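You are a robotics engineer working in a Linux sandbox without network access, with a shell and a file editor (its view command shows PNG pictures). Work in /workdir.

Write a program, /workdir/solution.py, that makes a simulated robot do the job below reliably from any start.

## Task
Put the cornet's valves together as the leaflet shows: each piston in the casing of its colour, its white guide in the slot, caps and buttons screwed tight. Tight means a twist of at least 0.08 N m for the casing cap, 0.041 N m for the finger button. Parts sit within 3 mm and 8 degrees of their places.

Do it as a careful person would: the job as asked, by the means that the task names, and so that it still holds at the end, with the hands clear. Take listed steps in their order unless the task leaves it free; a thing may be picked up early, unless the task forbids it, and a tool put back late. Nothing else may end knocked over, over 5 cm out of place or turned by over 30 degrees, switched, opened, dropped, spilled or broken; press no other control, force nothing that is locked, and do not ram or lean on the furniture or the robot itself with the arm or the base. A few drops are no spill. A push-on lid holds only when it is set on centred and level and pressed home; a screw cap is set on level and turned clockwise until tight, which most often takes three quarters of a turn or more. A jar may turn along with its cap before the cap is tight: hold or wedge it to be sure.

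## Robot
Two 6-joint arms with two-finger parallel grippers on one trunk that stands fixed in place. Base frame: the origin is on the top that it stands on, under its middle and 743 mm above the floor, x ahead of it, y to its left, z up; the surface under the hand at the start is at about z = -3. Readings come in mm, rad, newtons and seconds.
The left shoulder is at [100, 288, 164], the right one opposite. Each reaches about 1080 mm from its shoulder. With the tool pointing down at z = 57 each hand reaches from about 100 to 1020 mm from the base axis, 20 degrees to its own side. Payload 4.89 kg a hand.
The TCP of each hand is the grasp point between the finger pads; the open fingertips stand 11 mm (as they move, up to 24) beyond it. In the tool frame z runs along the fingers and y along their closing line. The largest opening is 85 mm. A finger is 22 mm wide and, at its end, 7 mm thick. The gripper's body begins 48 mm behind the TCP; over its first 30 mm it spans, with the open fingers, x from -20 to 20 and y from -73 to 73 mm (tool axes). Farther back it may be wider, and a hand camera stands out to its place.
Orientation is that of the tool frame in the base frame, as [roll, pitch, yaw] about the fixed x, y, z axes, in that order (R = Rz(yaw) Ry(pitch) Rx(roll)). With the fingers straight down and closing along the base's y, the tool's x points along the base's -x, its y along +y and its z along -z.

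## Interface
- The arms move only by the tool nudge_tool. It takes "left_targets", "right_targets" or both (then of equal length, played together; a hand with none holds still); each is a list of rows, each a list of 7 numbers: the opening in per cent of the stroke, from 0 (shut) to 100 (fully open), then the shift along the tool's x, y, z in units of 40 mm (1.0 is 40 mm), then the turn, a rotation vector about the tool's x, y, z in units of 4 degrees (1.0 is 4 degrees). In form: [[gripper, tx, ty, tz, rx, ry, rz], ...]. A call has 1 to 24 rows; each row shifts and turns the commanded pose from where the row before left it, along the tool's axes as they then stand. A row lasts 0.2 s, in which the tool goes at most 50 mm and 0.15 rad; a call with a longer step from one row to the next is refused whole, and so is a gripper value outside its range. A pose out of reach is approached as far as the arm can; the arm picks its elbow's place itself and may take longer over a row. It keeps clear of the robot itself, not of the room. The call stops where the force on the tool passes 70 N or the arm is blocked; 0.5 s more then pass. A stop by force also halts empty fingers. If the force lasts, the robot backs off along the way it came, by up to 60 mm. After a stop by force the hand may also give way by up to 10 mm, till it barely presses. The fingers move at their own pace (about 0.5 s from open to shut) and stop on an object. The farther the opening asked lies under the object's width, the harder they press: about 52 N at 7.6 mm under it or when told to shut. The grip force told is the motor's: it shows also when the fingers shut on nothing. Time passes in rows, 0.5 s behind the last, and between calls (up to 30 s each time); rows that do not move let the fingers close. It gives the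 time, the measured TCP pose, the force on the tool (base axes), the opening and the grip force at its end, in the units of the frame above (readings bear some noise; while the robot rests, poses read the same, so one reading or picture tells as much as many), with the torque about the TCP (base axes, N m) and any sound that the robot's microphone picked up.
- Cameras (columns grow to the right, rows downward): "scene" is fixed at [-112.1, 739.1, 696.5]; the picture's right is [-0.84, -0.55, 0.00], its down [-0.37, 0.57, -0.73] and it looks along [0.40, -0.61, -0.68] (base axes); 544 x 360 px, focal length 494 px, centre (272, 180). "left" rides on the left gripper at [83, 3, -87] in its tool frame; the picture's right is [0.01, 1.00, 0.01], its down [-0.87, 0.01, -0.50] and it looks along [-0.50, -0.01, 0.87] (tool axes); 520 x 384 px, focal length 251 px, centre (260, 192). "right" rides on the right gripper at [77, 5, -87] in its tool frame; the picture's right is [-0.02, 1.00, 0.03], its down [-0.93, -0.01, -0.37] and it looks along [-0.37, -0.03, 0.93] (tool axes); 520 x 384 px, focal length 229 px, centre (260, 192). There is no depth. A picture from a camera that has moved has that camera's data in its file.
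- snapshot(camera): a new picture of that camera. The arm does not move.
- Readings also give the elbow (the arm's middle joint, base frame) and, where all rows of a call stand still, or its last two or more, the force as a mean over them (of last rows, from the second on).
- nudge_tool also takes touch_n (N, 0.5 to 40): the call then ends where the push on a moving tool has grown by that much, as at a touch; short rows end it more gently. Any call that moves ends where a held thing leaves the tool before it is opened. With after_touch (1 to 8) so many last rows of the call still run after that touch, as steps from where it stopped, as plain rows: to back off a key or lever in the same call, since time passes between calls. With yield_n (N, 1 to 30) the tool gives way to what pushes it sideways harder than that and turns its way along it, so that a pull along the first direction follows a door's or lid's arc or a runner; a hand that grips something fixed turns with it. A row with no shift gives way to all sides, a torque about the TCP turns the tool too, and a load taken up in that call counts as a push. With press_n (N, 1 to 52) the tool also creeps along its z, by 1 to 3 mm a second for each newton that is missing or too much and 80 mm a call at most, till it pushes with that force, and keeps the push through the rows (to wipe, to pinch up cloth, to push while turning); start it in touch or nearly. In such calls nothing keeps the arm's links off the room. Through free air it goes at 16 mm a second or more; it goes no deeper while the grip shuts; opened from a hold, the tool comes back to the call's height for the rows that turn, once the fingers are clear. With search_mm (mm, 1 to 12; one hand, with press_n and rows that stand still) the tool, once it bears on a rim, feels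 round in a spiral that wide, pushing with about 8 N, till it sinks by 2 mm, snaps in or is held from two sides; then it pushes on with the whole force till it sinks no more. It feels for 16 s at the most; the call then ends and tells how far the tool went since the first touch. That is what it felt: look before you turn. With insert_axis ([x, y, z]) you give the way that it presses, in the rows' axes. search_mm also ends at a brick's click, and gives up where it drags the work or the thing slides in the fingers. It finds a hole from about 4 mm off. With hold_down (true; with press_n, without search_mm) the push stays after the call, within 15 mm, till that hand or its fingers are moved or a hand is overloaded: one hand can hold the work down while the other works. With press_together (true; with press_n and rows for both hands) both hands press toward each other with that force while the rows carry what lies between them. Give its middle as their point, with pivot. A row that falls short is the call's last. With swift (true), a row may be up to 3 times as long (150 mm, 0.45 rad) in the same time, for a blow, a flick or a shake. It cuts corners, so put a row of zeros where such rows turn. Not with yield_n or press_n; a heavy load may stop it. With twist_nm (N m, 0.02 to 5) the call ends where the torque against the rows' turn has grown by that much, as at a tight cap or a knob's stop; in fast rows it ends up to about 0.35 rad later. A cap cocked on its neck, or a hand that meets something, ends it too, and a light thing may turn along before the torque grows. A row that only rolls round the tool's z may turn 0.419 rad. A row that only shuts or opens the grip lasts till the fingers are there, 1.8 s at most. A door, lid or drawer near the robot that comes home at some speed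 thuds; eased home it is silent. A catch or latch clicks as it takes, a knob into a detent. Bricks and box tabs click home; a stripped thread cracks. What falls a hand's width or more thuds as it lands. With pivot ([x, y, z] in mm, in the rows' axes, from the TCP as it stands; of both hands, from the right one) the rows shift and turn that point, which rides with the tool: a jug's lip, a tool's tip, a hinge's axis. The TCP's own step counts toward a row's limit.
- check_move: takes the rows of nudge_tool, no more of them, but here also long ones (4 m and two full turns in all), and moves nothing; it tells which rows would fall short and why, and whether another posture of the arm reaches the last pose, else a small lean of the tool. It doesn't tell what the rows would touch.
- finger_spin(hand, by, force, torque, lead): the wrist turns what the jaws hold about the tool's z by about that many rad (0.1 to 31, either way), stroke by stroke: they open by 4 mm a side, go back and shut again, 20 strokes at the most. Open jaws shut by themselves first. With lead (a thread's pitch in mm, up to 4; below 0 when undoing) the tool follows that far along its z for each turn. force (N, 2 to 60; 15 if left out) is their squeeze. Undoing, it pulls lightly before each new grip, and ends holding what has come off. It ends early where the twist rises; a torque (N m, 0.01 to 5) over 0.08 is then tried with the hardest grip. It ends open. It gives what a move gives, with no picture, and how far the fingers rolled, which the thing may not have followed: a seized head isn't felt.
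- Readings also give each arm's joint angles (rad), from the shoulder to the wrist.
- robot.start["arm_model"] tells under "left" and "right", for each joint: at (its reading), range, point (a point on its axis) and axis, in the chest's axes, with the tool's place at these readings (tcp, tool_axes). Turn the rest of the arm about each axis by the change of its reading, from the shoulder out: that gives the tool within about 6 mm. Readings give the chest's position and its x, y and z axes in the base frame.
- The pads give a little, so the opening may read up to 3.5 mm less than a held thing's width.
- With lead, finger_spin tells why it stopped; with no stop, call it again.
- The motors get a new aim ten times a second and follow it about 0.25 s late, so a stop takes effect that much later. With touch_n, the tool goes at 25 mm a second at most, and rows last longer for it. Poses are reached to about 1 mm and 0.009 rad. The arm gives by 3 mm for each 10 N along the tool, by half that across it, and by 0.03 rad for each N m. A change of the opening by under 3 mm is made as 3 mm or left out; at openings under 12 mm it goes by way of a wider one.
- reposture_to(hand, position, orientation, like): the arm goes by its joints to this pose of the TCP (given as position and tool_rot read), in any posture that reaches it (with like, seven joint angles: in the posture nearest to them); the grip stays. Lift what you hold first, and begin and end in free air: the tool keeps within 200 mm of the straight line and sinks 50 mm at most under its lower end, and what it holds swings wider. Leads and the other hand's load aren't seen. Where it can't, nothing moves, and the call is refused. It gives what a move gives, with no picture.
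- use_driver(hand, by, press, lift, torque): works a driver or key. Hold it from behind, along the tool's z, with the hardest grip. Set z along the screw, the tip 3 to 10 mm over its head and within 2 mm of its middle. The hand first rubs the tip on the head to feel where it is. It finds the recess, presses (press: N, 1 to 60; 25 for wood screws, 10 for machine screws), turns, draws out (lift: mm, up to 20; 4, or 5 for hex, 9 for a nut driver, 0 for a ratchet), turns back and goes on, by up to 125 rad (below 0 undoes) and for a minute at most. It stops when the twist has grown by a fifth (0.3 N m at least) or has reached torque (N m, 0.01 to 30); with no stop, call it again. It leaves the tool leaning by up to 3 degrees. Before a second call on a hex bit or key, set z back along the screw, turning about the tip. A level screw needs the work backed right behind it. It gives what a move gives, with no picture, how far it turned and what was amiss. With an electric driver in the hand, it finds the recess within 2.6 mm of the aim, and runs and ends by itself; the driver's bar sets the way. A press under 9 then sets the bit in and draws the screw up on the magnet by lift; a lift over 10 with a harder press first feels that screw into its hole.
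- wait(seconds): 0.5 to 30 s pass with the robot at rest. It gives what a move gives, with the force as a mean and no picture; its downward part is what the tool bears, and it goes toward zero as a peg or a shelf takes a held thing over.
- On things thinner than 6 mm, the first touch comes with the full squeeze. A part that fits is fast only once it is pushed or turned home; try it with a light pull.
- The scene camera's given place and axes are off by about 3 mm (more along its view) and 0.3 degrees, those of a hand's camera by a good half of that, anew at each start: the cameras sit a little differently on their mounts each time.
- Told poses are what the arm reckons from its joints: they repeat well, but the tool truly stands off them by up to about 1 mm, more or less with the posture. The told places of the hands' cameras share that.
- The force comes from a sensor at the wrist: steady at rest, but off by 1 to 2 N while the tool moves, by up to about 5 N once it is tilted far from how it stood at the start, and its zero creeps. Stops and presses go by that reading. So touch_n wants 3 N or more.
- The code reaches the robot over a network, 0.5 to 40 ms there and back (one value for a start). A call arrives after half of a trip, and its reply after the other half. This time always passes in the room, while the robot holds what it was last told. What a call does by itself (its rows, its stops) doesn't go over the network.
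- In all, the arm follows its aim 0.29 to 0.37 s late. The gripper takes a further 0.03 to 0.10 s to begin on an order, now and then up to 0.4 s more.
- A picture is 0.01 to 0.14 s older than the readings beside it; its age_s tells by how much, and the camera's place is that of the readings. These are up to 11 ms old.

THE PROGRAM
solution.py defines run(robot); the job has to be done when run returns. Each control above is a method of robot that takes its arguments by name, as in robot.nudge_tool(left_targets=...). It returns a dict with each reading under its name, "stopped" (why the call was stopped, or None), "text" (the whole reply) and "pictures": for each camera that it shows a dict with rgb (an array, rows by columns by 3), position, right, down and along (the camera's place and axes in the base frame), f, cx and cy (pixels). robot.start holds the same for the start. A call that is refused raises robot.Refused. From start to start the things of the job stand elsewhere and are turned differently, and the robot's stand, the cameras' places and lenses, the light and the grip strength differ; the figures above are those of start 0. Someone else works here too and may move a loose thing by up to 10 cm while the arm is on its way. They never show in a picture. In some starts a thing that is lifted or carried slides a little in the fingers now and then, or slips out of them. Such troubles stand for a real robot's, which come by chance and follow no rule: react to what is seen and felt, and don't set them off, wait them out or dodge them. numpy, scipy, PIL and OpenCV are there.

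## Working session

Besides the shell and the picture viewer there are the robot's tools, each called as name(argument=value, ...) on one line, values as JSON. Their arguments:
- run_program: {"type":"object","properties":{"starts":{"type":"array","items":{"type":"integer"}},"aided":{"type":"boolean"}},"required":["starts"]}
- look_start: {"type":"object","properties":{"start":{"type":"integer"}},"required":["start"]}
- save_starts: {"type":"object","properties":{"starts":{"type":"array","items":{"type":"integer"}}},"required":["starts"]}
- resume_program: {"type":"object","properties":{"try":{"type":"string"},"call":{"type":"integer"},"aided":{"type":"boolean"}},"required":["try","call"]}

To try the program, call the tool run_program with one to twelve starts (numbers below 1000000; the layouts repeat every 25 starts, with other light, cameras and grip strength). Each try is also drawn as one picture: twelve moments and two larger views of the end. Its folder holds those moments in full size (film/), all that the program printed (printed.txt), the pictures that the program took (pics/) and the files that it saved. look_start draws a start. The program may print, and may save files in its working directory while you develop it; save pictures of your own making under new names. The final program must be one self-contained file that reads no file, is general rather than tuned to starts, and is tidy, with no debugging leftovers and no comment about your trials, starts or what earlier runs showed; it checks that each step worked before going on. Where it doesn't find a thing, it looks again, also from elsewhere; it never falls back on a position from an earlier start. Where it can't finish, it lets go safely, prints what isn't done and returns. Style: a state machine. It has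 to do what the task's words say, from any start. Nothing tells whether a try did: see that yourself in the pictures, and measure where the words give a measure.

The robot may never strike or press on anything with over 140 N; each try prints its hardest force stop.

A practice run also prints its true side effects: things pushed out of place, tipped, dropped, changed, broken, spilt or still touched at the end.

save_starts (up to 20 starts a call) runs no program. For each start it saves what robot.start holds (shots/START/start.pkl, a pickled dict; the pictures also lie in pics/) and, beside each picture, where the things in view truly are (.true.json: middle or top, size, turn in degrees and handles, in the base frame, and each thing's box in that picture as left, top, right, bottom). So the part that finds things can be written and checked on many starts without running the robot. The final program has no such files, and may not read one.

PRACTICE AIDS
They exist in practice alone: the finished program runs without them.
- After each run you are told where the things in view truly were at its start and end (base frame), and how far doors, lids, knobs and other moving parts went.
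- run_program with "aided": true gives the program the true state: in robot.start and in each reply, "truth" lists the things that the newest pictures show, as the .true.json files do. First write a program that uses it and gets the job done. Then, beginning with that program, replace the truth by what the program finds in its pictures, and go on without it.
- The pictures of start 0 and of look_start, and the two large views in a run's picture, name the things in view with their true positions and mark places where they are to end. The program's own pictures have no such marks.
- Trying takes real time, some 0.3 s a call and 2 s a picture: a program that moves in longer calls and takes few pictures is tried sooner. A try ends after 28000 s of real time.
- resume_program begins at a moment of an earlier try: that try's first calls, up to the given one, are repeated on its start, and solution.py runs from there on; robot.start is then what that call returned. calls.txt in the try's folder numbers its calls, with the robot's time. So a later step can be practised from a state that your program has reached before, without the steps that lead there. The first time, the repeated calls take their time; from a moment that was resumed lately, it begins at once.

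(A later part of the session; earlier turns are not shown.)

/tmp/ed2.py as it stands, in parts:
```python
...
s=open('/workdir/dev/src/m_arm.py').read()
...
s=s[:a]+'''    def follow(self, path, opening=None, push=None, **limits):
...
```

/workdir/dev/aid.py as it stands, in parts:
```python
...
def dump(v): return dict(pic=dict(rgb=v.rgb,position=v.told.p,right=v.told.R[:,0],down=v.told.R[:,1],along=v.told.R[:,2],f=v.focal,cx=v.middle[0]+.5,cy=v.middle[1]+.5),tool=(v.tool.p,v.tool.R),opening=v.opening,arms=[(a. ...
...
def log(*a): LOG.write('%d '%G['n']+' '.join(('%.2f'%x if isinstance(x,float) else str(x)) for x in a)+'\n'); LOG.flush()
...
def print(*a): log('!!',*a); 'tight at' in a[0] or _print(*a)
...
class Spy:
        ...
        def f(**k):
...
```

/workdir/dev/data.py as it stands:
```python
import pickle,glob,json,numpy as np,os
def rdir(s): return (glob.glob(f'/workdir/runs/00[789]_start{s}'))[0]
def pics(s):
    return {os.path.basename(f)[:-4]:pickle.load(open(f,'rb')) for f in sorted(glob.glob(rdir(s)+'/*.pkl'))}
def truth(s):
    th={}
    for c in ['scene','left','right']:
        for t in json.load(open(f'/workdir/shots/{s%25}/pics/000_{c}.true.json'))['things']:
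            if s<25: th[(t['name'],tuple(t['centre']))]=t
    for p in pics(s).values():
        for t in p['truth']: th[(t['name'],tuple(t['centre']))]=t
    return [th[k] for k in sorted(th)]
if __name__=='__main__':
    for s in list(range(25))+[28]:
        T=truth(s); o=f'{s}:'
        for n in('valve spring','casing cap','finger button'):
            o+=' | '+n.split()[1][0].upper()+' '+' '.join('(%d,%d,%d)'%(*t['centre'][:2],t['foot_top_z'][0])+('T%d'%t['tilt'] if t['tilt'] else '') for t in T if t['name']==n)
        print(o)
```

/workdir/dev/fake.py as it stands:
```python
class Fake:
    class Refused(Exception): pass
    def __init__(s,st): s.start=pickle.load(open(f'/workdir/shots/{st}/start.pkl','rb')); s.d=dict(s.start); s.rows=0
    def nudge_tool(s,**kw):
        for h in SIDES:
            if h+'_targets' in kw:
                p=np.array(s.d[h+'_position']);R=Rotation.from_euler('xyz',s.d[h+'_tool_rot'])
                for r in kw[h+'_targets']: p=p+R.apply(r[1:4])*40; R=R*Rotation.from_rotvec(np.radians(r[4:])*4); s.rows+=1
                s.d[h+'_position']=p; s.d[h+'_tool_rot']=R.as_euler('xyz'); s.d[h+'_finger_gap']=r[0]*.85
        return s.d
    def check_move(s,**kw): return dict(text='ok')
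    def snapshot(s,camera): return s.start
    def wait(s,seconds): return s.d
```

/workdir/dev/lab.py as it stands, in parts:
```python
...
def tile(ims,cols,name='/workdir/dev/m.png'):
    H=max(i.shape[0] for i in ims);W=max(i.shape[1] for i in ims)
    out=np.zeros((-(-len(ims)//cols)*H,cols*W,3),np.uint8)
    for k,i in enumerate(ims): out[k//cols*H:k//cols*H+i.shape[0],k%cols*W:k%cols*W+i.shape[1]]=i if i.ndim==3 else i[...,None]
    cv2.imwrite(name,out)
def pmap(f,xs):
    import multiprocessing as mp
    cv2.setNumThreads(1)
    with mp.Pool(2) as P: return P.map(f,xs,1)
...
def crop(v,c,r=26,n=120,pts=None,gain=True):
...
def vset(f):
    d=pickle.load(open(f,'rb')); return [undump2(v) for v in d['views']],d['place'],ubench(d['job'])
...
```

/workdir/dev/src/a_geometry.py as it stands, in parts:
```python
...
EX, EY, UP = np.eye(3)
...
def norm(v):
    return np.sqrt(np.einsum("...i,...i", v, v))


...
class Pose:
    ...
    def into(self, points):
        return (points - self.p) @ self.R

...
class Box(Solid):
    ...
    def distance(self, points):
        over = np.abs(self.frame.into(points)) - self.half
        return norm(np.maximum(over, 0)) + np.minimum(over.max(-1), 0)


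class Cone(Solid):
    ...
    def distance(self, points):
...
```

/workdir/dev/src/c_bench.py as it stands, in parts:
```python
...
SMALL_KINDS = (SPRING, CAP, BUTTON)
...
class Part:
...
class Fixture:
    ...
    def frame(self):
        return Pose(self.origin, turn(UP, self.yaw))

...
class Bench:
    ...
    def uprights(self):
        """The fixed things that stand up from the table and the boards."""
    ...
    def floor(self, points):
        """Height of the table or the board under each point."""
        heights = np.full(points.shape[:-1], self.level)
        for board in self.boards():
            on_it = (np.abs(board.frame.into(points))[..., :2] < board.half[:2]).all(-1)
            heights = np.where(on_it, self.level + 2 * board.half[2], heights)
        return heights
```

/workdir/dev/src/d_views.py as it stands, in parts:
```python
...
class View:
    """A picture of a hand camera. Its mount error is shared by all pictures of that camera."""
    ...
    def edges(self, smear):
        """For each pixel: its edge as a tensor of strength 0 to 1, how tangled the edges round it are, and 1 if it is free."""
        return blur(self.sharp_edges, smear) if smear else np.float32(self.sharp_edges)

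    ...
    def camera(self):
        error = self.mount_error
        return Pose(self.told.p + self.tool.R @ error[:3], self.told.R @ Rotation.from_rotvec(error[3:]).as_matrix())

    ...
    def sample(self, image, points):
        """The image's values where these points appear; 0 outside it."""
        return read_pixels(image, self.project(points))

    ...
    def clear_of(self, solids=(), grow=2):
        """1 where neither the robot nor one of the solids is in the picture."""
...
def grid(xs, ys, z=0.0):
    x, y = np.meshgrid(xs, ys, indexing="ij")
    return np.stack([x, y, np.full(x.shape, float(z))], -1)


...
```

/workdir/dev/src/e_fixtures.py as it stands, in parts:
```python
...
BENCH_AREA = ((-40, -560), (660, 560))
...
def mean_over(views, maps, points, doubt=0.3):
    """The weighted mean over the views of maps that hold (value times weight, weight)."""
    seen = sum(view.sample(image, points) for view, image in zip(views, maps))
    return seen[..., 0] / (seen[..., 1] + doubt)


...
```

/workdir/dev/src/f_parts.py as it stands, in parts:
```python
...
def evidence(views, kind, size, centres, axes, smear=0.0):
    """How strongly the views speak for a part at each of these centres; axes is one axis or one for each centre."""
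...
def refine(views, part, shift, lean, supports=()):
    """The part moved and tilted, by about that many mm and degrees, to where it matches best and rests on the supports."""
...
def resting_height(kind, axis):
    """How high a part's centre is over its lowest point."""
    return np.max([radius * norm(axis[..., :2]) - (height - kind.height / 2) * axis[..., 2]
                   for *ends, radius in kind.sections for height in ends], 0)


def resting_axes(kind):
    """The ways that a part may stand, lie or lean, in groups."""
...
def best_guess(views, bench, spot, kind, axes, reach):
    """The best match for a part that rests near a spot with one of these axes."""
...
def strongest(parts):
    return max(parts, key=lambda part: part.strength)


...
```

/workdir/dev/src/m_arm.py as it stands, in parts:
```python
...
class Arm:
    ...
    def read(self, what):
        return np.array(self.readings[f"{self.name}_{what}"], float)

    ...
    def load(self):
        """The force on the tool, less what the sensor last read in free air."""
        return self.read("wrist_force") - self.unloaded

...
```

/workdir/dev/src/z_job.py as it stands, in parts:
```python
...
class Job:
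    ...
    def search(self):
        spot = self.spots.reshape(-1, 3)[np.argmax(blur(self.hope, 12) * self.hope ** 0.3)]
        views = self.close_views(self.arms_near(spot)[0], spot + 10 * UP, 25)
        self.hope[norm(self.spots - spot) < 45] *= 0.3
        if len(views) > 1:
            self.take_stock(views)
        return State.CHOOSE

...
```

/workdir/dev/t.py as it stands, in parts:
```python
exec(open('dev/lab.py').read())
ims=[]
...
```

```bash
cd /workdir && cat > dev/t_spot.py <<'E'
exec(open('dev/lab.py').read())
def one(f):
    try: V,place,b=vset(f)
    except Exception as e: return None
    if len(V)<2 or not V[0].truth: return None
    g=grid(*(np.arange(low, high, 3) for low, high in zip(*BENCH_AREA))); g[...,2]=b.floor(g); t0=time.process_time()
    T={}
    for v in V:
        for t in v.truth or []:
            if t['name'].split()[-1] in('spring','cap','button') and t['centre'][2]<40 and not (t['name'].endswith('spring') and abs(b.cornet.frame.into(np.array(t['centre'],float)))[:2].max()<35): T[tuple(t['centre'])]=t
    T=list(T.values())
    clears=[v.clear_of(b.uprights()) for v in V]
    per=np.array([v.sample(c,g+8*UP)*np.minimum(220/norm(g-v.camera.p),1)**2 for v,c in zip(V,clears)]); sharp=per.sum(0)
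    maps=[np.dstack([v.edges(1.5)[...,3]*c,c]) for v,c in zip(V,clears)]
    tangle=np.max([mean_over(V,maps,g+h*UP,1.0) for h in(6,12,20)],0)
    peaks=(tangle==ndimage.maximum_filter(tangle,7))&(tangle>0.05)&(sharp>0.8)
    out=[]
    order=np.argsort(-tangle[peaks])
    for rank,(spot,tg,sh) in enumerate(zip(g[peaks][order],tangle[peaks][order],sharp[peaks][order])):
        if rank>=70: break
        near=[v for v,c in zip(V,clears) if v.sample(c,spot+8*UP)>0.9]
        if len(near)>1:
            p=strongest(best_guess(near,b,spot,k,a,10 if len(a)==1 else 6) for k in SMALL_KINDS for a in resting_axes(k))
            out.append(dict(rank=rank,spot=spot,tangle=tg,sharp=sh,n=len(near),kind=p.kind.name,c=p.centre,tilt=p.tilt,s=p.strength))
    for t in T:
        i=np.argmin(norm((g-t['centre'])[...,:2])); t['sharp']=sharp.flat[i]; t['n']=int((per.reshape(len(V),-1)[:,i]>0.05).sum()); t['tangle']=tangle[norm((g-t['centre'])[...,:2])<9].max(initial=0)
    View.edges.cache_clear()
    return dict(f=f,guesses=out,truth=T,npeaks=int(peaks.sum()),time=time.process_time()-t0,place=place)
fs=sorted(glob.glob('runs/03[25]_start*/views*.pkl'))[::3]
R=[r for r in pmap(one,fs) if r]; pickle.dump(R,open('dev/spot.pkl','wb')); print(len(R),np.mean([r['time'] for r in R]),np.percentile([r['npeaks'] for r in R],[10,50,90,100]))
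E
time OMP_NUM_THREADS=1 python3 dev/t_spot.py
```

```text
110 5.301615124218182 [ 36.9  62.5  91.  108. ]
real	4m57.080s
user	9m37.046s
sys	0m10.458s
```

```bash
cd /workdir && cat > dev/t_spot2.py <<'E'
import pickle,numpy as np,collections
R=pickle.load(open('dev/spot.pkl','rb')); np.set_printoptions(suppress=True,linewidth=200,precision=0)
rows=[];fp=[]
for r in R:
    used=set()
    for t in r['truth']:
        m=[(i,g) for i,g in enumerate(r['guesses']) if np.linalg.norm((g['c']-t['centre'])[:2])<12]
        used|={i for i,g in enumerate(r['guesses']) if np.linalg.norm((g['c']-t['centre'])[:2])<22}
        b=max((g for i,g in m),key=lambda g:g['s'],default=None)
        rows.append((t['name'].split()[-1],t['tilt'],t['sharp'],t['n'],t['tangle'],b['s'] if b else -9,b['rank'] if b else 99,r['f'],t['centre']))
    fp+=[(g['sharp'],g['n'],g['s'],g['rank'],g['kind'],r['f'],g['c']) for i,g in enumerate(r['guesses']) if i not in used]
for lo,hi in((.8,1.3),(1.3,1.8),(1.8,2.5),(2.5,3.2),(3.2,9)):
    print('sharp',lo,hi)
    for k in('spring','cap','button'):
        x=[r for r in rows if r[0]==k and lo<r[2]<=hi]; print('  ',k,len(x),np.sort([r[5] for r in x])[:14],'ranks',np.sort([r[6] for r in x])[::-1][:8])
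    x=np.array([f[2] for f in fp if lo<f[0]<=hi]); print('   false per set >4,6,9,15:',[round((x>t).sum()/len(R),2) for t in(4,6,9,15)])
for n in(2,3,4):
    x=np.array([f[2] for f in fp if f[1]==n]); print(n,'views false per set',[round((x>t).sum()/len(R),2) for t in(4,6,9,15)])
for r in rows:
    if r[2]>1.8 and r[5]<8: print(r)
E
python3 dev/t_spot2.py
```

```text
sharp 0.8 1.3
   spring 3 [-9. 39. 40.] ranks [99  2  1]
   cap 8 [-9.  1.  2.  2.  2.  6.  6. 15.] ranks [99 15  6  3  2  1  1  1]
   button 6 [-9.  5.  8.  9. 18. 20.] ranks [99  3  2  2  1  0]
   false per set >4,6,9,15: [np.float64(0.77), np.float64(0.52), np.float64(0.27), np.float64(0.05)]
sharp 1.3 1.8
   spring 1 [26.] ranks [2]
   cap 6 [ 8.  8. 12. 12. 12. 31.] ranks [17  1  1  0  0  0]
   button 5 [10. 11. 15. 19. 21.] ranks [4 3 2 0 0]
   false per set >4,6,9,15: [np.float64(0.33), np.float64(0.15), np.float64(0.08), np.float64(0.04)]
sharp 1.8 2.5
   spring 1 [29.] ranks [1]
   cap 0 [] ranks []
   button 6 [10. 11. 17. 20. 20. 24.] ranks [8 2 1 1 0 0]
   false per set >4,6,9,15: [np.float64(0.09), np.float64(0.03), np.float64(0.01), np.float64(0.0)]
sharp 2.5 3.2
   spring 8 [13. 13. 20. 21. 23. 27. 27. 29.] ranks [15  2  1  0  0  0  0  0]
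   cap 6 [ 0.  0.  0. 17. 26. 29.] ranks [8 5 4 0 0 0]
   button 1 [18.] ranks [14]
   false per set >4,6,9,15: [np.float64(0.0), np.float64(0.0), np.float64(0.0), np.float64(0.0)]
sharp 3.2 9
   spring 21 [14. 19. 19. 19. 23. 23. 26. 26. 27. 27. 28. 28. 28. 29.] ranks [1 1 1 1 0 0 0 0]
   cap 22 [-8. -7. -7. -7. -4.  2. 12. 21. 25. 26. 27. 28. 29. 30.] ranks [18 16 15 14  6  6  4  4]
   button 39 [-9.  4.  5.  6.  6.  8. 10. 11. 12. 13. 13. 13. 13. 14.] ranks [99 22 17 17 16 16 15 13]
   false per set >4,6,9,15: [np.float64(0.0), np.float64(0.0), np.float64(0.0), np.float64(0.0)]
2 views false per set [np.float64(0.93), np.float64(0.55), np.float64(0.27), np.float64(0.05)]
3 views false per set [np.float64(0.26), np.float64(0.15), np.float64(0.09), np.float64(0.04)]
4 views false per set [np.float64(0.0), np.float64(0.0), np.float64(0.0), np.float64(0.0)]
('button', 0, np.float64(4.0), 4, np.float32(0.40163165), np.float64(6.430605541452431), 1, 'runs/032_start27/views1043.pkl', [318.0, -346.0, 15.0])
('cap', 156, np.float64(4.0), 4, np.float32(0.3735465), np.float64(-6.67203278895645), 3, 'runs/032_start27/views1276.pkl', [336.0, -76.0, 25.0])
('cap', 180, np.float64(4.0), 4, np.float32(0.4021604), np.float64(-6.67203278895645), 3, 'runs/032_start27/views1276.pkl', [335.0, -77.0, 14.0])
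('cap', 180, np.float64(4.0), 4, np.float32(0.46945348), np.float64(-6.67203278895645), 3, 'runs/032_start27/views1276.pkl', [332.0, -80.0, 4.0])
('cap', 156, np.float64(2.8864577837805165), 4, np.float32(0.43200293), np.float64(0.14580607495883324), 0, 'runs/032_start27/views1566.pkl', [336.0, -76.0, 25.0])
('cap', 180, np.float64(2.8864577837805165), 4, np.float32(0.41636723), np.float64(0.14580607495883324), 0, 'runs/032_start27/views1566.pkl', [335.0, -77.0, 14.0])
('cap', 180, np.float64(2.887375126130271), 4, np.float32(0.3812746), np.float64(0.14580607495883324), 0, 'runs/032_start27/views1566.pkl', [332.0, -80.0, 4.0])
('cap', 23, np.float64(3.7731167621408037), 4, np.float32(0.39566678), np.float64(1.6669504232789896), 4, 'runs/032_start39/views0387.pkl', [314.0, -237.0, 2.0])
('cap', 26, np.float64(4.0), 4, np.float32(0.36221844), np.float64(-4.032251252661494), 6, 'runs/035_start30/views0584.pkl', [347.0, -218.0, 2.0])
('button', 0, np.float64(3.6188325582083074), 4, np.float32(0.44485348), np.float64(6.015024328897236), 1, 'runs/035_start30/views0735.pkl', [332.0, -104.0, -1.0])
('button', 90, np.float64(4.0), 4, np.float32(0.5634303), np.float64(4.144126442552638), 0, 'runs/035_start30/views0913.pkl', [427.0, -360.0, 1.0])
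('button', 90, np.float64(4.0), 4, np.float32(0.52249163), np.float64(5.283737391584117), 0, 'runs/035_start30/views0994.pkl', [404.0, -83.0, 1.0])
('cap', 0, np.float64(4.0), 4, np.float32(0.16213441), np.float64(-8.295930471364024), 18, 'runs/035_start35/views0447.pkl', [531.0, -334.0, -3.0])
('button', 0, np.float64(3.788937640686375), 4, np.float32(0.2747729), -9, 99, 'runs/035_start35/views1025.pkl', [318.0, -35.0, -1.0])
```

```bash
cd /workdir && cat > dev/t_spot3.py <<'E'
exec(open('dev/lab.py').read())
R=pickle.load(open('dev/spot.pkl','rb'))
def bg(views,bench,spot,kind,axes,reach,step,smear):
    floor = spot * [1, 1, 0] + grid(*[np.arange(-reach, reach + 1, step)] * 2).reshape(-1, 3)
    floor=floor[norm((floor-spot)[:,:2])<reach*1.2]
    floor[:, 2] = bench.floor(floor)
    axes = np.repeat(axes, len(floor), 0)
    centres = np.resize(floor, axes.shape) + bench.size * np.outer(resting_height(kind, axes), UP)
    scores = evidence(views, kind, bench.size, centres, axes, smear)
    return Part(kind, bench.size, centres[np.argmax(scores)], axes[np.argmax(scores)], strength=scores.max())
def one(r):
    V,place,b=vset(r['f']); clears=[v.clear_of(b.uprights()) for v in V]; out=[]
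    G=r['guesses']; tr={}
    for t in r['truth']:
        m=[i for i,g in enumerate(G) if norm((g['spot']-t['centre'])[:2])<22]
        for i in m: tr[i]=t
    idx=set(tr)|set(np.argsort([-g['s'] for g in G])[:5])|set(range(min(4,len(G))))
    for i in idx:
        g=G[i]; spot=g['spot']; near=[v for v,c in zip(V,clears) if v.sample(c,spot+8*UP)>0.9]
        sup=[s for s in b.fixed if s.distance(spot)<80]; res=[];tm=[]
        for reach,step,smear in((9,3,1.5),(9,3,1.0),(10,2,1.0)):
            t0=time.process_time()
            p=strongest(bg(near,b,spot,k,a,reach,step,smear) for k in SMALL_KINDS for a in resting_axes(k)); t1=time.process_time()
            q=refine(near,p,(1.5,1.5,2),7,sup); res+=[(p.kind.name,p.strength),(q.kind.name,q.strength)]; tm+=[t1-t0,time.process_time()-t1]
        t=tr.get(i); out.append(dict(f=r['f'],t=t and (t['name'].split()[-1],t['tilt'],tuple(t['centre'])),n=g['n'],sharp=g['sharp'],res=[(g['kind'],g['s'])]+res,tm=tm,spot=spot))
    View.edges.cache_clear(); return out
O=sum(pmap(one,R),[]); pickle.dump(O,open('dev/spot3.pkl','wb'))
E
cat > dev/t_spot4.py <<'E'
import pickle,numpy as np,collections
np.set_printoptions(suppress=True,linewidth=200,precision=0)
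O=[o for o in pickle.load(open('dev/spot3.pkl','rb')) if 'start27/views1[25]' not in o['f']]
print(np.mean([o['tm'] for o in O],0)*1000)
for j in range(7):
    T=collections.defaultdict(list)
    for o in O:
        if o['t'] and o['sharp']>1.3 and o['t'][1]<150 or o['t'] and o['t'][0]=='button' and o['sharp']>1.3: T[o['f'],o['t']].append((o['res'][j][1],o['res'][j][0]==o['t'][0]))
    b=[max(v) for v in T.values()]; s=np.sort([x[0] for x in b])
    print(j,len(s),s[:16],'wrong kind',sum(not x[1] for x in b),'| false n=2,3,4 >4,9,15',[[sum(o['res'][j][1]>t for o in O if not o['t'] and o['n']==n) for t in(4,9,15)] for n in(2,3,4)])
E
time OMP_NUM_THREADS=1 python3 dev/t_spot3.py; python3 dev/t_spot4.py | sed 's/np.int64//g'
```

```text
[ 90.  38.  74.  31. 216.  32.]
0 107 [-8. -4.  2.  4.  5.  6.  6.  6.  6.  8.  9. 10. 10. 10. 11. 11.] wrong kind 1 | false n=2,3,4 >4,9,15 [[(81), (26), (5)], [(27), (10), (4)], [(0), (0), (0)]]
1 107 [-9. -5. -0. -0.  0.  1.  1.  2.  2.  2.  2.  3.  3.  3.  4.  5.] wrong kind 3 | false n=2,3,4 >4,9,15 [[(54), (16), (3)], [(20), (7), (3)], [(0), (0), (0)]]
2 107 [-5.  8.  9. 12. 13. 13. 17. 21. 23. 23. 24. 24. 25. 26. 26. 26.] wrong kind 2 | false n=2,3,4 >4,9,15 [[165, 91, 38], [73, 31, 11], [4, 0, 0]]
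3 107 [-8. -3. -0.  1.  2.  3.  3.  4.  5.  5.  6.  6.  6.  7.  8.  8.] wrong kind 2 | false n=2,3,4 >4,9,15 [[(81), (27), (7)], [(33), (14), (5)], [(0), (0), (0)]]
4 107 [-6.  8.  9. 12. 12. 13. 21. 23. 23. 24. 24. 25. 26. 26. 26. 27.] wrong kind 1 | false n=2,3,4 >4,9,15 [[174, 90, 38], [71, 29, 10], [4, 0, 0]]
5 107 [-8.  1.  4.  5.  6.  6.  6.  6.  8.  9. 10. 10. 10. 11. 11. 11.] wrong kind 1 | false n=2,3,4 >4,9,15 [[(101), (35), (10)], [(40), (15), (6)], [(0), (0), (0)]]
6 107 [-5. 13. 17. 21. 21. 23. 25. 25. 26. 26. 27. 27. 28. 29. 29. 29.] wrong kind 1 | false n=2,3,4 >4,9,15 [[193, 107, 41], [81, 33, 10], [4, 0, 0]]
real	3m34.831s
user	6m42.774s
sys	0m20.266s
```

```bash
cd /workdir && cat > dev/t_spot5.py <<'E'
exec(open('dev/lab.py').read())
O=[o for o in pickle.load(open('dev/spot3.pkl','rb')) if not o['t'] and o['res'][4][1]>14]
O.sort(key=lambda o:-o['res'][4][1]*(o['n']-1)); ims=[]
for o in O[:20]:
    V,place,b=vset(o['f']); print(o['f'][5:],o['n'],o['res'][4],o['spot'])
    ims+=[crop(v,o['spot']+8*UP,32,110) for v in (V+V)[:4]]
tile(ims,8)
E
OMP_NUM_THREADS=1 python3 dev/t_spot5.py | cut -c1-110
```

```text
035_start34/views1293.pkl 3 ('cap', 42.76261054269081) [278.   232.    -5.83]
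035_start34/views1293.pkl 3 ('cap', 33.53263992538602) [257.   229.    -5.83]
032_start43/views0241.pkl 3 ('cap', 23.440447420840478) [272.   175.    -7.44]
035_start34/views0215.pkl 2 ('cap', 46.255821313345834) [278.   229.    -5.83]
032_start43/views0241.pkl 3 ('cap', 23.056239100138374) [269.   154.    -7.44]
032_start43/views0241.pkl 3 ('cap', 22.528339763431628) [254.   160.    -7.44]
032_start37/views0330.pkl 3 ('cap', 21.71988490938565) [203.   559.    -7.82]
035_start35/views1196.pkl 3 ('cap', 19.203218735599055) [ -40.  -290.    -7.9]
035_start34/views1293.pkl 3 ('cap', 18.140289272548166) [269.   259.    -5.83]
032_start37/views0330.pkl 3 ('cap', 18.06229176053511) [224.   556.    -7.82]
035_start31/views1320.pkl 3 ('cap', 16.141647240296788) [200.   292.    -1.35]
032_start39/views0250.pkl 3 ('cap', 14.980363194964486) [146.   532.    -7.92]
032_start45/views0714.pkl 3 ('cap', 14.824853201203519) [  -7.   -320.     -9.48]
035_start34/views1293.pkl 2 ('cap', 29.494332140280022) [242.   256.    -5.83]
035_start31/views0395.pkl 2 ('cap', 28.85505519691755) [ 419.   -110.     -8.98]
032_start37/views0330.pkl 3 ('cap', 14.200821332273385) [149.   490.    -7.82]
032_start27/views1791.pkl 3 ('button', 14.055763780290679) [365.   -14.     0.75]
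035_start34/views0393.pkl 2 ('cap', 27.315261001284398) [167.  292.    1.9]
032_start45/views0150.pkl 2 ('cap', 26.060191580246844) [251.   133.     1.68]
035_start43/views0150.pkl 2 ('cap', 25.07175768521612) [323.  148.   -7.7]
```

View /workdir/dev/m.png

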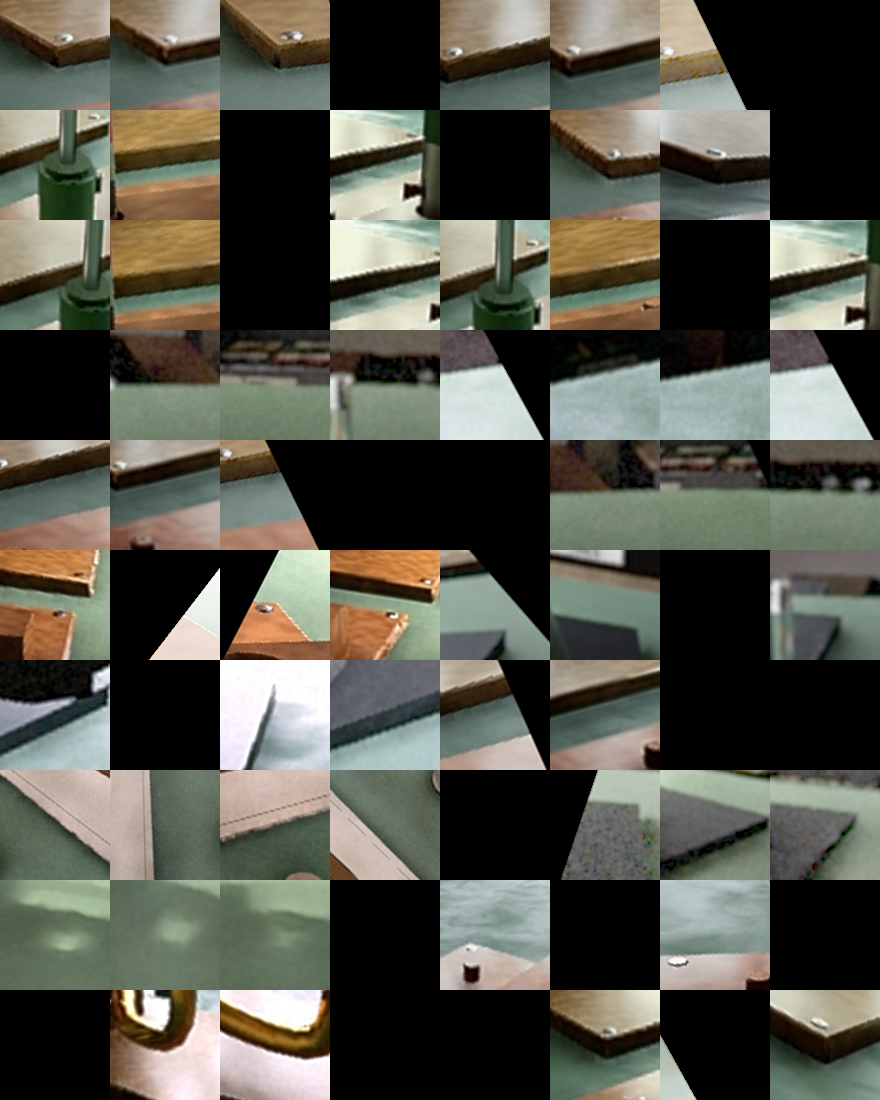

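```bash
cd /workdir && python3 - <<'E'
import glob,re,numpy as np
T=[];F=[]
for f in glob.glob('runs/03[25]_*/log.txt'):
    for l in open(f):
        m=re.search(r'rec (\w+)\[.*?\] T(\d+) s(-?\d+) \| true \w+ (\w+) \[(.*?)\] T(\d+)',l)
        if m:
            d=np.array(m[5].split(),float)
            (T if np.linalg.norm(d[:2])<10 else F).append((int(m[3]),m[1],m[4],int(m[2]),int(m[6]),round(float(np.linalg.norm(d)),1),f[5:16],l.split()[0]))
T.sort();F.sort(reverse=True); print(len(T),len(F)); print(*T[:10],sep='\n'); print(); print(*F[:5],sep='\n'); print([t for t in T if t[1]!=t[2] or abs(t[3]-t[4])>12 or t[5]>2.2])
P=[float(l.split()[2]) for f in glob.glob('runs/035_*/log.txt') for l in open(f) if ' proud ' in l]; print(np.sort(P).round(1))
E
grep -h -A3 -B6 "guide was not" runs/035_start35/log.txt | cut -c1-170; grep -h "piston piston" runs/035_*/log.txt | cut -c1-150
```

```text
179 6
(0, 'button', 'cap', 28, 180, 8.6, '032_start27', '1295')
(5, 'button', 'cap', 22, 180, 7.2, '032_start27', '1276')
(6, 'cap', 'cap', 2, 180, 3.4, '032_start27', '1006')
(7, 'cap', 'cap', 154, 180, 3.5, '032_start27', '1026')
(11, 'button', 'button', 156, 52, 2.2, '035_start30', '962')
(11, 'button', 'button', 156, 52, 2.3, '035_start30', '942')
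(17, 'spring', 'spring', 1, 0, 0.9, '032_start43', '478')
(17, 'spring', 'spring', 2, 0, 0.7, '032_start43', '514')
(17, 'spring', 'spring', 3, 0, 0.6, '032_start43', '317')
(19, 'spring', 'spring', 2, 0, 0.5, '032_start43', '256')

(3, 'spring', 'button', 90, 180, 71.2, '032_start37', '214')
(-3, 'spring', 'button', 1, 90, 73.2, '032_start27', '1080')
(-5, 'button', 'piston', 0, 0, 49.4, '032_start43', '241')
(-5, 'button', 'cap', 24, 0, 59.8, '035_start35', '447')
(-7, 'button', 'button', 28, 0, 110.6, '032_start27', '1316')
[(0, 'button', 'cap', 28, 180, 8.6, '032_start27', '1295'), (5, 'button', 'cap', 22, 180, 7.2, '032_start27', '1276'), (6, 'cap', 'cap', 2, 180, 3.4, '032_start27', '1006'), (7, 'cap', 'cap', 154, 180, 3.5, '032_start27', '1026'), (11, 'button', 'button', 156, 52, 2.2, '035_start30', '962'), (11, 'button', 'button', 156, 52, 2.3, '035_start30', '942'), (21, 'cap', 'cap', 7, 180, 4.4, '032_start27', '1133')]
[-2.4 -2.3 -2.3 -2.3 -2.2 -2.2 -2.2 -2.2 -2.2 -2.1 -2.1 -2.1 -2.1 -2.
 -2.  -2.  -2.  -2.  -1.9 -1.9 -1.9 -1.6 -1.4 -1.3 -1.2 -1.2 -1.2 -1.1
 -1.1 -1.1 -1.1 -1.1 -1.  -1.  -1.  -1.  -1.  -1.  -1.  -1.  -1.  -1.
 -1.  -1.  -1.  -0.9 -0.9 -0.9 -0.9 -0.9 -0.9 -0.9 -0.9 -0.8 -0.7 -0.7
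 -0.7 -0.7 -0.7 -0.7 -0.7 -0.6 -0.6 -0.6 -0.6 -0.6 -0.6 -0.6 -0.6 -0.6
 -0.6 -0.5 -0.4 -0.   0.1]
279 RELEASE right t470 cpu33 mem446
281 CHECK right t474 cpu33 mem446
285    proud -0.60 True [ 0.2 -0.1  1.7] 0.00
286 CHOOSE piston red piston[253.  290.7  52.7] T0 s999
286 EXAMINE left t482 cpu33 mem446
305   views left 4 [253.  290.7  68.7] | true green piston [ -2.   -0.7 -14.7] T0 Y-137.0
325 !! Setback: the piston's guide was not seen.
325 RECOVER left t526 cpu35 mem446
326 CHOOSE piston red piston[311.6 294.   52.7] T0 s999
326 EXAMINE left t527 cpu35 mem446
270   piston piston[220.3 304.1  54.6] T0 s48 green g137 | true green piston [-0.3  0.9 -0.6] T0 Y-137.0
329   piston piston[280.  307.4  54.4] T0 s48 red g-138 | true red piston [-1.  -1.4 -0.4] T0 Y-47.0
370   piston piston[338.6 310.4  54.2] T0 s50 blue g-159 | true blue piston [-0.6 -0.4 -0.2] T0 Y-67.0
254   piston piston[235.3 356.5  46.5] T0 s21 red g-152 | true red piston [-0.3 -0.5  0.5] T0 Y-60.0
305   piston piston[288.7 351.6  46.9] T0 s56 blue g-166 | true blue piston [-0.7  0.4  0.1] T0 Y-75.0
350   piston piston[340.6 346.9  47. ] T0 s50 green g120 | true green piston [-0.6  1.1  0. ] T0 Y-147.0
271   piston piston[205.  366.4  51.5] T0 s31 red g-143 | true red piston [-1.  -0.4  0.5] T0 Y-53.0
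320   piston piston[258.5 368.2  51.8] T0 s54 blue g-152 | true blue piston [-0.5 -0.2  0.2] T0 Y-68.0
369   piston piston[310.6 370.3  52.4] T0 s48 green g126 | true green piston [-0.6  0.7 -0.4] T0 Y-146.0
250   piston piston[186.  260.5  45.1] T0 s45 blue g-154 | true blue piston [-1.  -0.5 -0.1] T0 Y-65.0
297   piston piston[237.  265.7  45.2] T0 s36 red g-139 | true red piston [-1.  -0.7 -0.2] T0 Y-50.0
343   piston piston[287.9 270.9  44.7] T0 s41 green g139 | true green piston [-0.9  0.1  0.3] T0 Y-133.0
270   piston piston[204.5 362.1  51.1] T0 s30 blue g-156 | true blue piston [-0.5 -0.1 -1.1] T0 Y-70.0
352   piston piston[257.5 362.1  50.6] T0 s32 green g133 | true green piston [-0.5  0.9 -0.6] T0 Y-140.0
397   piston piston[310.6 361.4  50.7] T0 s56 red g-149 | true red piston [-0.6 -0.4 -0.7] T0 Y-57.0
258   piston piston[194.  286.7  54.1] T0 s36 blue g-156 | true blue piston [-1.  -0.7 -0.1] T0 Y-67.0
343   piston piston[310.4 292.7  54.7] T0 s33 red g-144 | true red piston [-0.4  0.3 -0.7] T0 Y-52.0
404   piston piston[251.6 289.2  53.8] T0 s40 green g133 | true green piston [-0.6  0.8  0.2] T0 Y-137.0
259   piston piston[258.2 283.3  49.7] T0 s62 blue g-165 | true blue piston [-1.2 -0.3  0.3] T0 Y-74.0
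305   piston piston[312.5 279.6  50. ] T0 s63 red g-150 | true red piston [-0.5 -0.6  0. ] T0 Y-59.0
350   piston piston[367.  275.9  50.1] T0 s63 green g126 | true green piston [-0.   1.1 -0.1] T0 Y-144.0
251   piston piston[175.2 247.6  58.1] T0 s34 blue g-155 | true blue piston [ 0.8  0.4 -0.1] T0 Y-65.0
294   piston piston[230.9 252.7  57.7] T0 s36 red g-141 | true red piston [-0.9 -0.7  0.3] T0 Y-50.0
340   piston piston[285.8 257.2  58.5] T0 s30 green g137 | true green piston [-0.8  0.8 -0.5] T0 Y-135.0
249   piston piston[182.  287.4  53.1] T0 s45 red g-145 | true red piston [ 1.  -1.4 -0.1] T0 Y-51.0
320   piston piston[238.9 289.6  53. ] T0 s48 green g136 | true green piston [ 0.1  1.4 -0. ] T0 Y-136.0
361   piston piston[296.6 294.2  53. ] T0 s45 blue g-158 | true blue piston [-0.6 -0.2  0. ] T0 Y-66.0
```

```bash
cd /workdir && awk '$1>=890 && $1<=1045' runs/035_start30/log.txt | cut -c1-170; sed -n 1,200p dev/fake.py; cat dev/t_plan.py
```

```text
892    proud -1.99 True [-0.1  0.   1. ] 0.00
893 CHOOSE button green button[ 428.  -359.     1.5] T90 s5
893 EXAMINE right t1681 cpu79 mem446
913   views right 4 [ 428.  -359.     1.5] | true finger button [-1.  -1.  -0.5] T90 Y76.0
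913   rec button[ 427.  -360.2    0.2] T89 s29 | true finger button [-0.   0.2  0.8] T90 Y76.0
913 PICK right t1715 cpu82 mem446
918   close True 18.00 18.04 19.1 [-0.8 -0.1  1.7]
919 CARRY right t1739 cpu90 mem446
919 SET_DOWN right t1739 cpu90 mem446
924 CHOOSE button green button[400.3 -79.9   3.3] T0 s29
924 EXAMINE right t1753 cpu90 mem446
942   views right 4 [400.3 -79.9   3.3] | true finger button [-7.3  0.9 -3.3] T52 Y27.0
942   rec button[391.9 -78.3   1.9] T156 s11 | true finger button [ 1.1 -0.7 -1.9] T52 Y27.0
962   views left 4 [400.3 -79.9   3.3] | true finger button [-7.3  0.9 -3.3] T52 Y27.0
962   rec button[391.8 -78.3   1.7] T156 s11 | true finger button [ 1.2 -0.7 -1.7] T52 Y27.0
962 PICK right t1813 cpu96 mem446
970   close True 19.90 18.04 23.5 [-1.9 -0.4  1.2]
971 CARRY right t1848 cpu105 mem446
971 SET_DOWN right t1848 cpu105 mem446
976 CHOOSE button green button[400.6 -80.5   1.9] T89 s11
976 EXAMINE right t1860 cpu105 mem446
994   views right 4 [400.6 -80.5   1.9] | true finger button [ 3.4 -2.5 -0.9] T90 Y60.0
994   rec button[404.3 -83.4   0.8] T88 s27 | true finger button [-0.3  0.4  0.2] T90 Y60.0
994 PICK right t1888 cpu108 mem446
1000   close True 17.60 18.04 18.8 [ 0.6 -1.3  0.5]
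1001 CARRY right t1920 cpu121 mem446
1001 SET_DOWN right t1920 cpu121 mem446
1006 CHOOSE button green button[399.9 -79.4   0.8] T90 s27
1006 EXAMINE right t1932 cpu121 mem446
1025   views right 4 [399.9 -79.4   0.8] | true finger button [0.1 0.4 0.2] T90 Y-16.0
1025   rec button[399.8 -79.4   0.4] T89 s27 | true finger button [0.2 0.4 0.6] T90 Y-16.0
1025 PICK right t1965 cpu124 mem446
1030   close True 18.00 18.04 18.6 [2.  0.5 1.7]
1031 CARRY right t1992 cpu134 mem446
1031 SET_DOWN right t1992 cpu134 mem446
1037 CHOOSE button green button[400.5 -80.    2.6] T0 s27
1037 EXAMINE right t2008 cpu135 mem446
class Fake:
    class Refused(Exception): pass
    def __init__(s,st): s.start=pickle.load(open(f'/workdir/shots/{st}/start.pkl','rb')); s.d=dict(s.start); s.rows=0
    def nudge_tool(s,**kw):
        for h in SIDES:
            if h+'_targets' in kw:
                p=np.array(s.d[h+'_position']);R=Rotation.from_euler('xyz',s.d[h+'_tool_rot'])
                for r in kw[h+'_targets']: p=p+R.apply(r[1:4])*40; R=R*Rotation.from_rotvec(np.radians(r[4:])*4); s.rows+=1
                s.d[h+'_position']=p; s.d[h+'_tool_rot']=R.as_euler('xyz'); s.d[h+'_finger_gap']=r[0]*.85
        return s.d
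    def check_move(s,**kw): return dict(text='ok')
    def snapshot(s,camera): return s.start
    def wait(s,seconds): return s.d
exec(open('dev/lab.py').read()); exec(open('dev/fake.py').read())
def one(s):
    b=rec_bench(s); r=Fake(0); rd=dict(r.start); L,R=[Arm(r,rd,b,n) for n in SIDES]; L.other,R.other=R,L; L.cornet=R.cornet=b.cornet
    for a in (L,R): a.aim=arm_shape(a.side,parked(.3))[0]
    b.valves=[Valve(y,c) for y,c in zip(CASING_PLACES,HUES)]; o='%d:'%s
    for kind in ORDER:
        for i,p in enumerate([p for p in b.parts if p.kind is kind]):
            v=[v for v in b.valves if v.colour==p.colour][0] if kind is PISTON else b.valves[i]; t0=time.time()
            g=next(grasps((L,R) if p.centre[1]>0 else (R,L),p,v),None)
            if g is None: o+=' %s!!NONE%s'%(kind.name[0],p.centre)
            else:
                a,vi=g; h=p.seen_from(vi.pose); so=b.solids(p); d=any(fittings(a,h,v,so))
                o+=' %s%s%s'%(kind.name[0],a.name[0].upper(),'' if h.tilt>179 and d and p.tilt<1 and norm(h.centre-holds(kind,b.size)[0].centre)<.1 else '[T%d lean%d pitch%d pinch%s%s]'%(p.tilt,180.5-h.tilt,angle_between(vi.pose.R[:,2],-UP)+.5,(h.at(kind.height-kind.bite/2)-fingertip(h.width)*UP)[::2].round(),'' if d else ' stage%s'%(next(st for st in STANCES if any(restings(a,h,st,free_spots(a,p),so))),)))
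            if time.time()-t0>3: o+='(%ds)'%(time.time()-t0)
            b.parts.remove(p); v.parts.append(Part(kind,b.size,v.at(b.cornet,kind.seat+kind.height/2)))
    print(o)
pmap(one,[int(x) for x in sys.argv[1:]] or list(range(25)))
```

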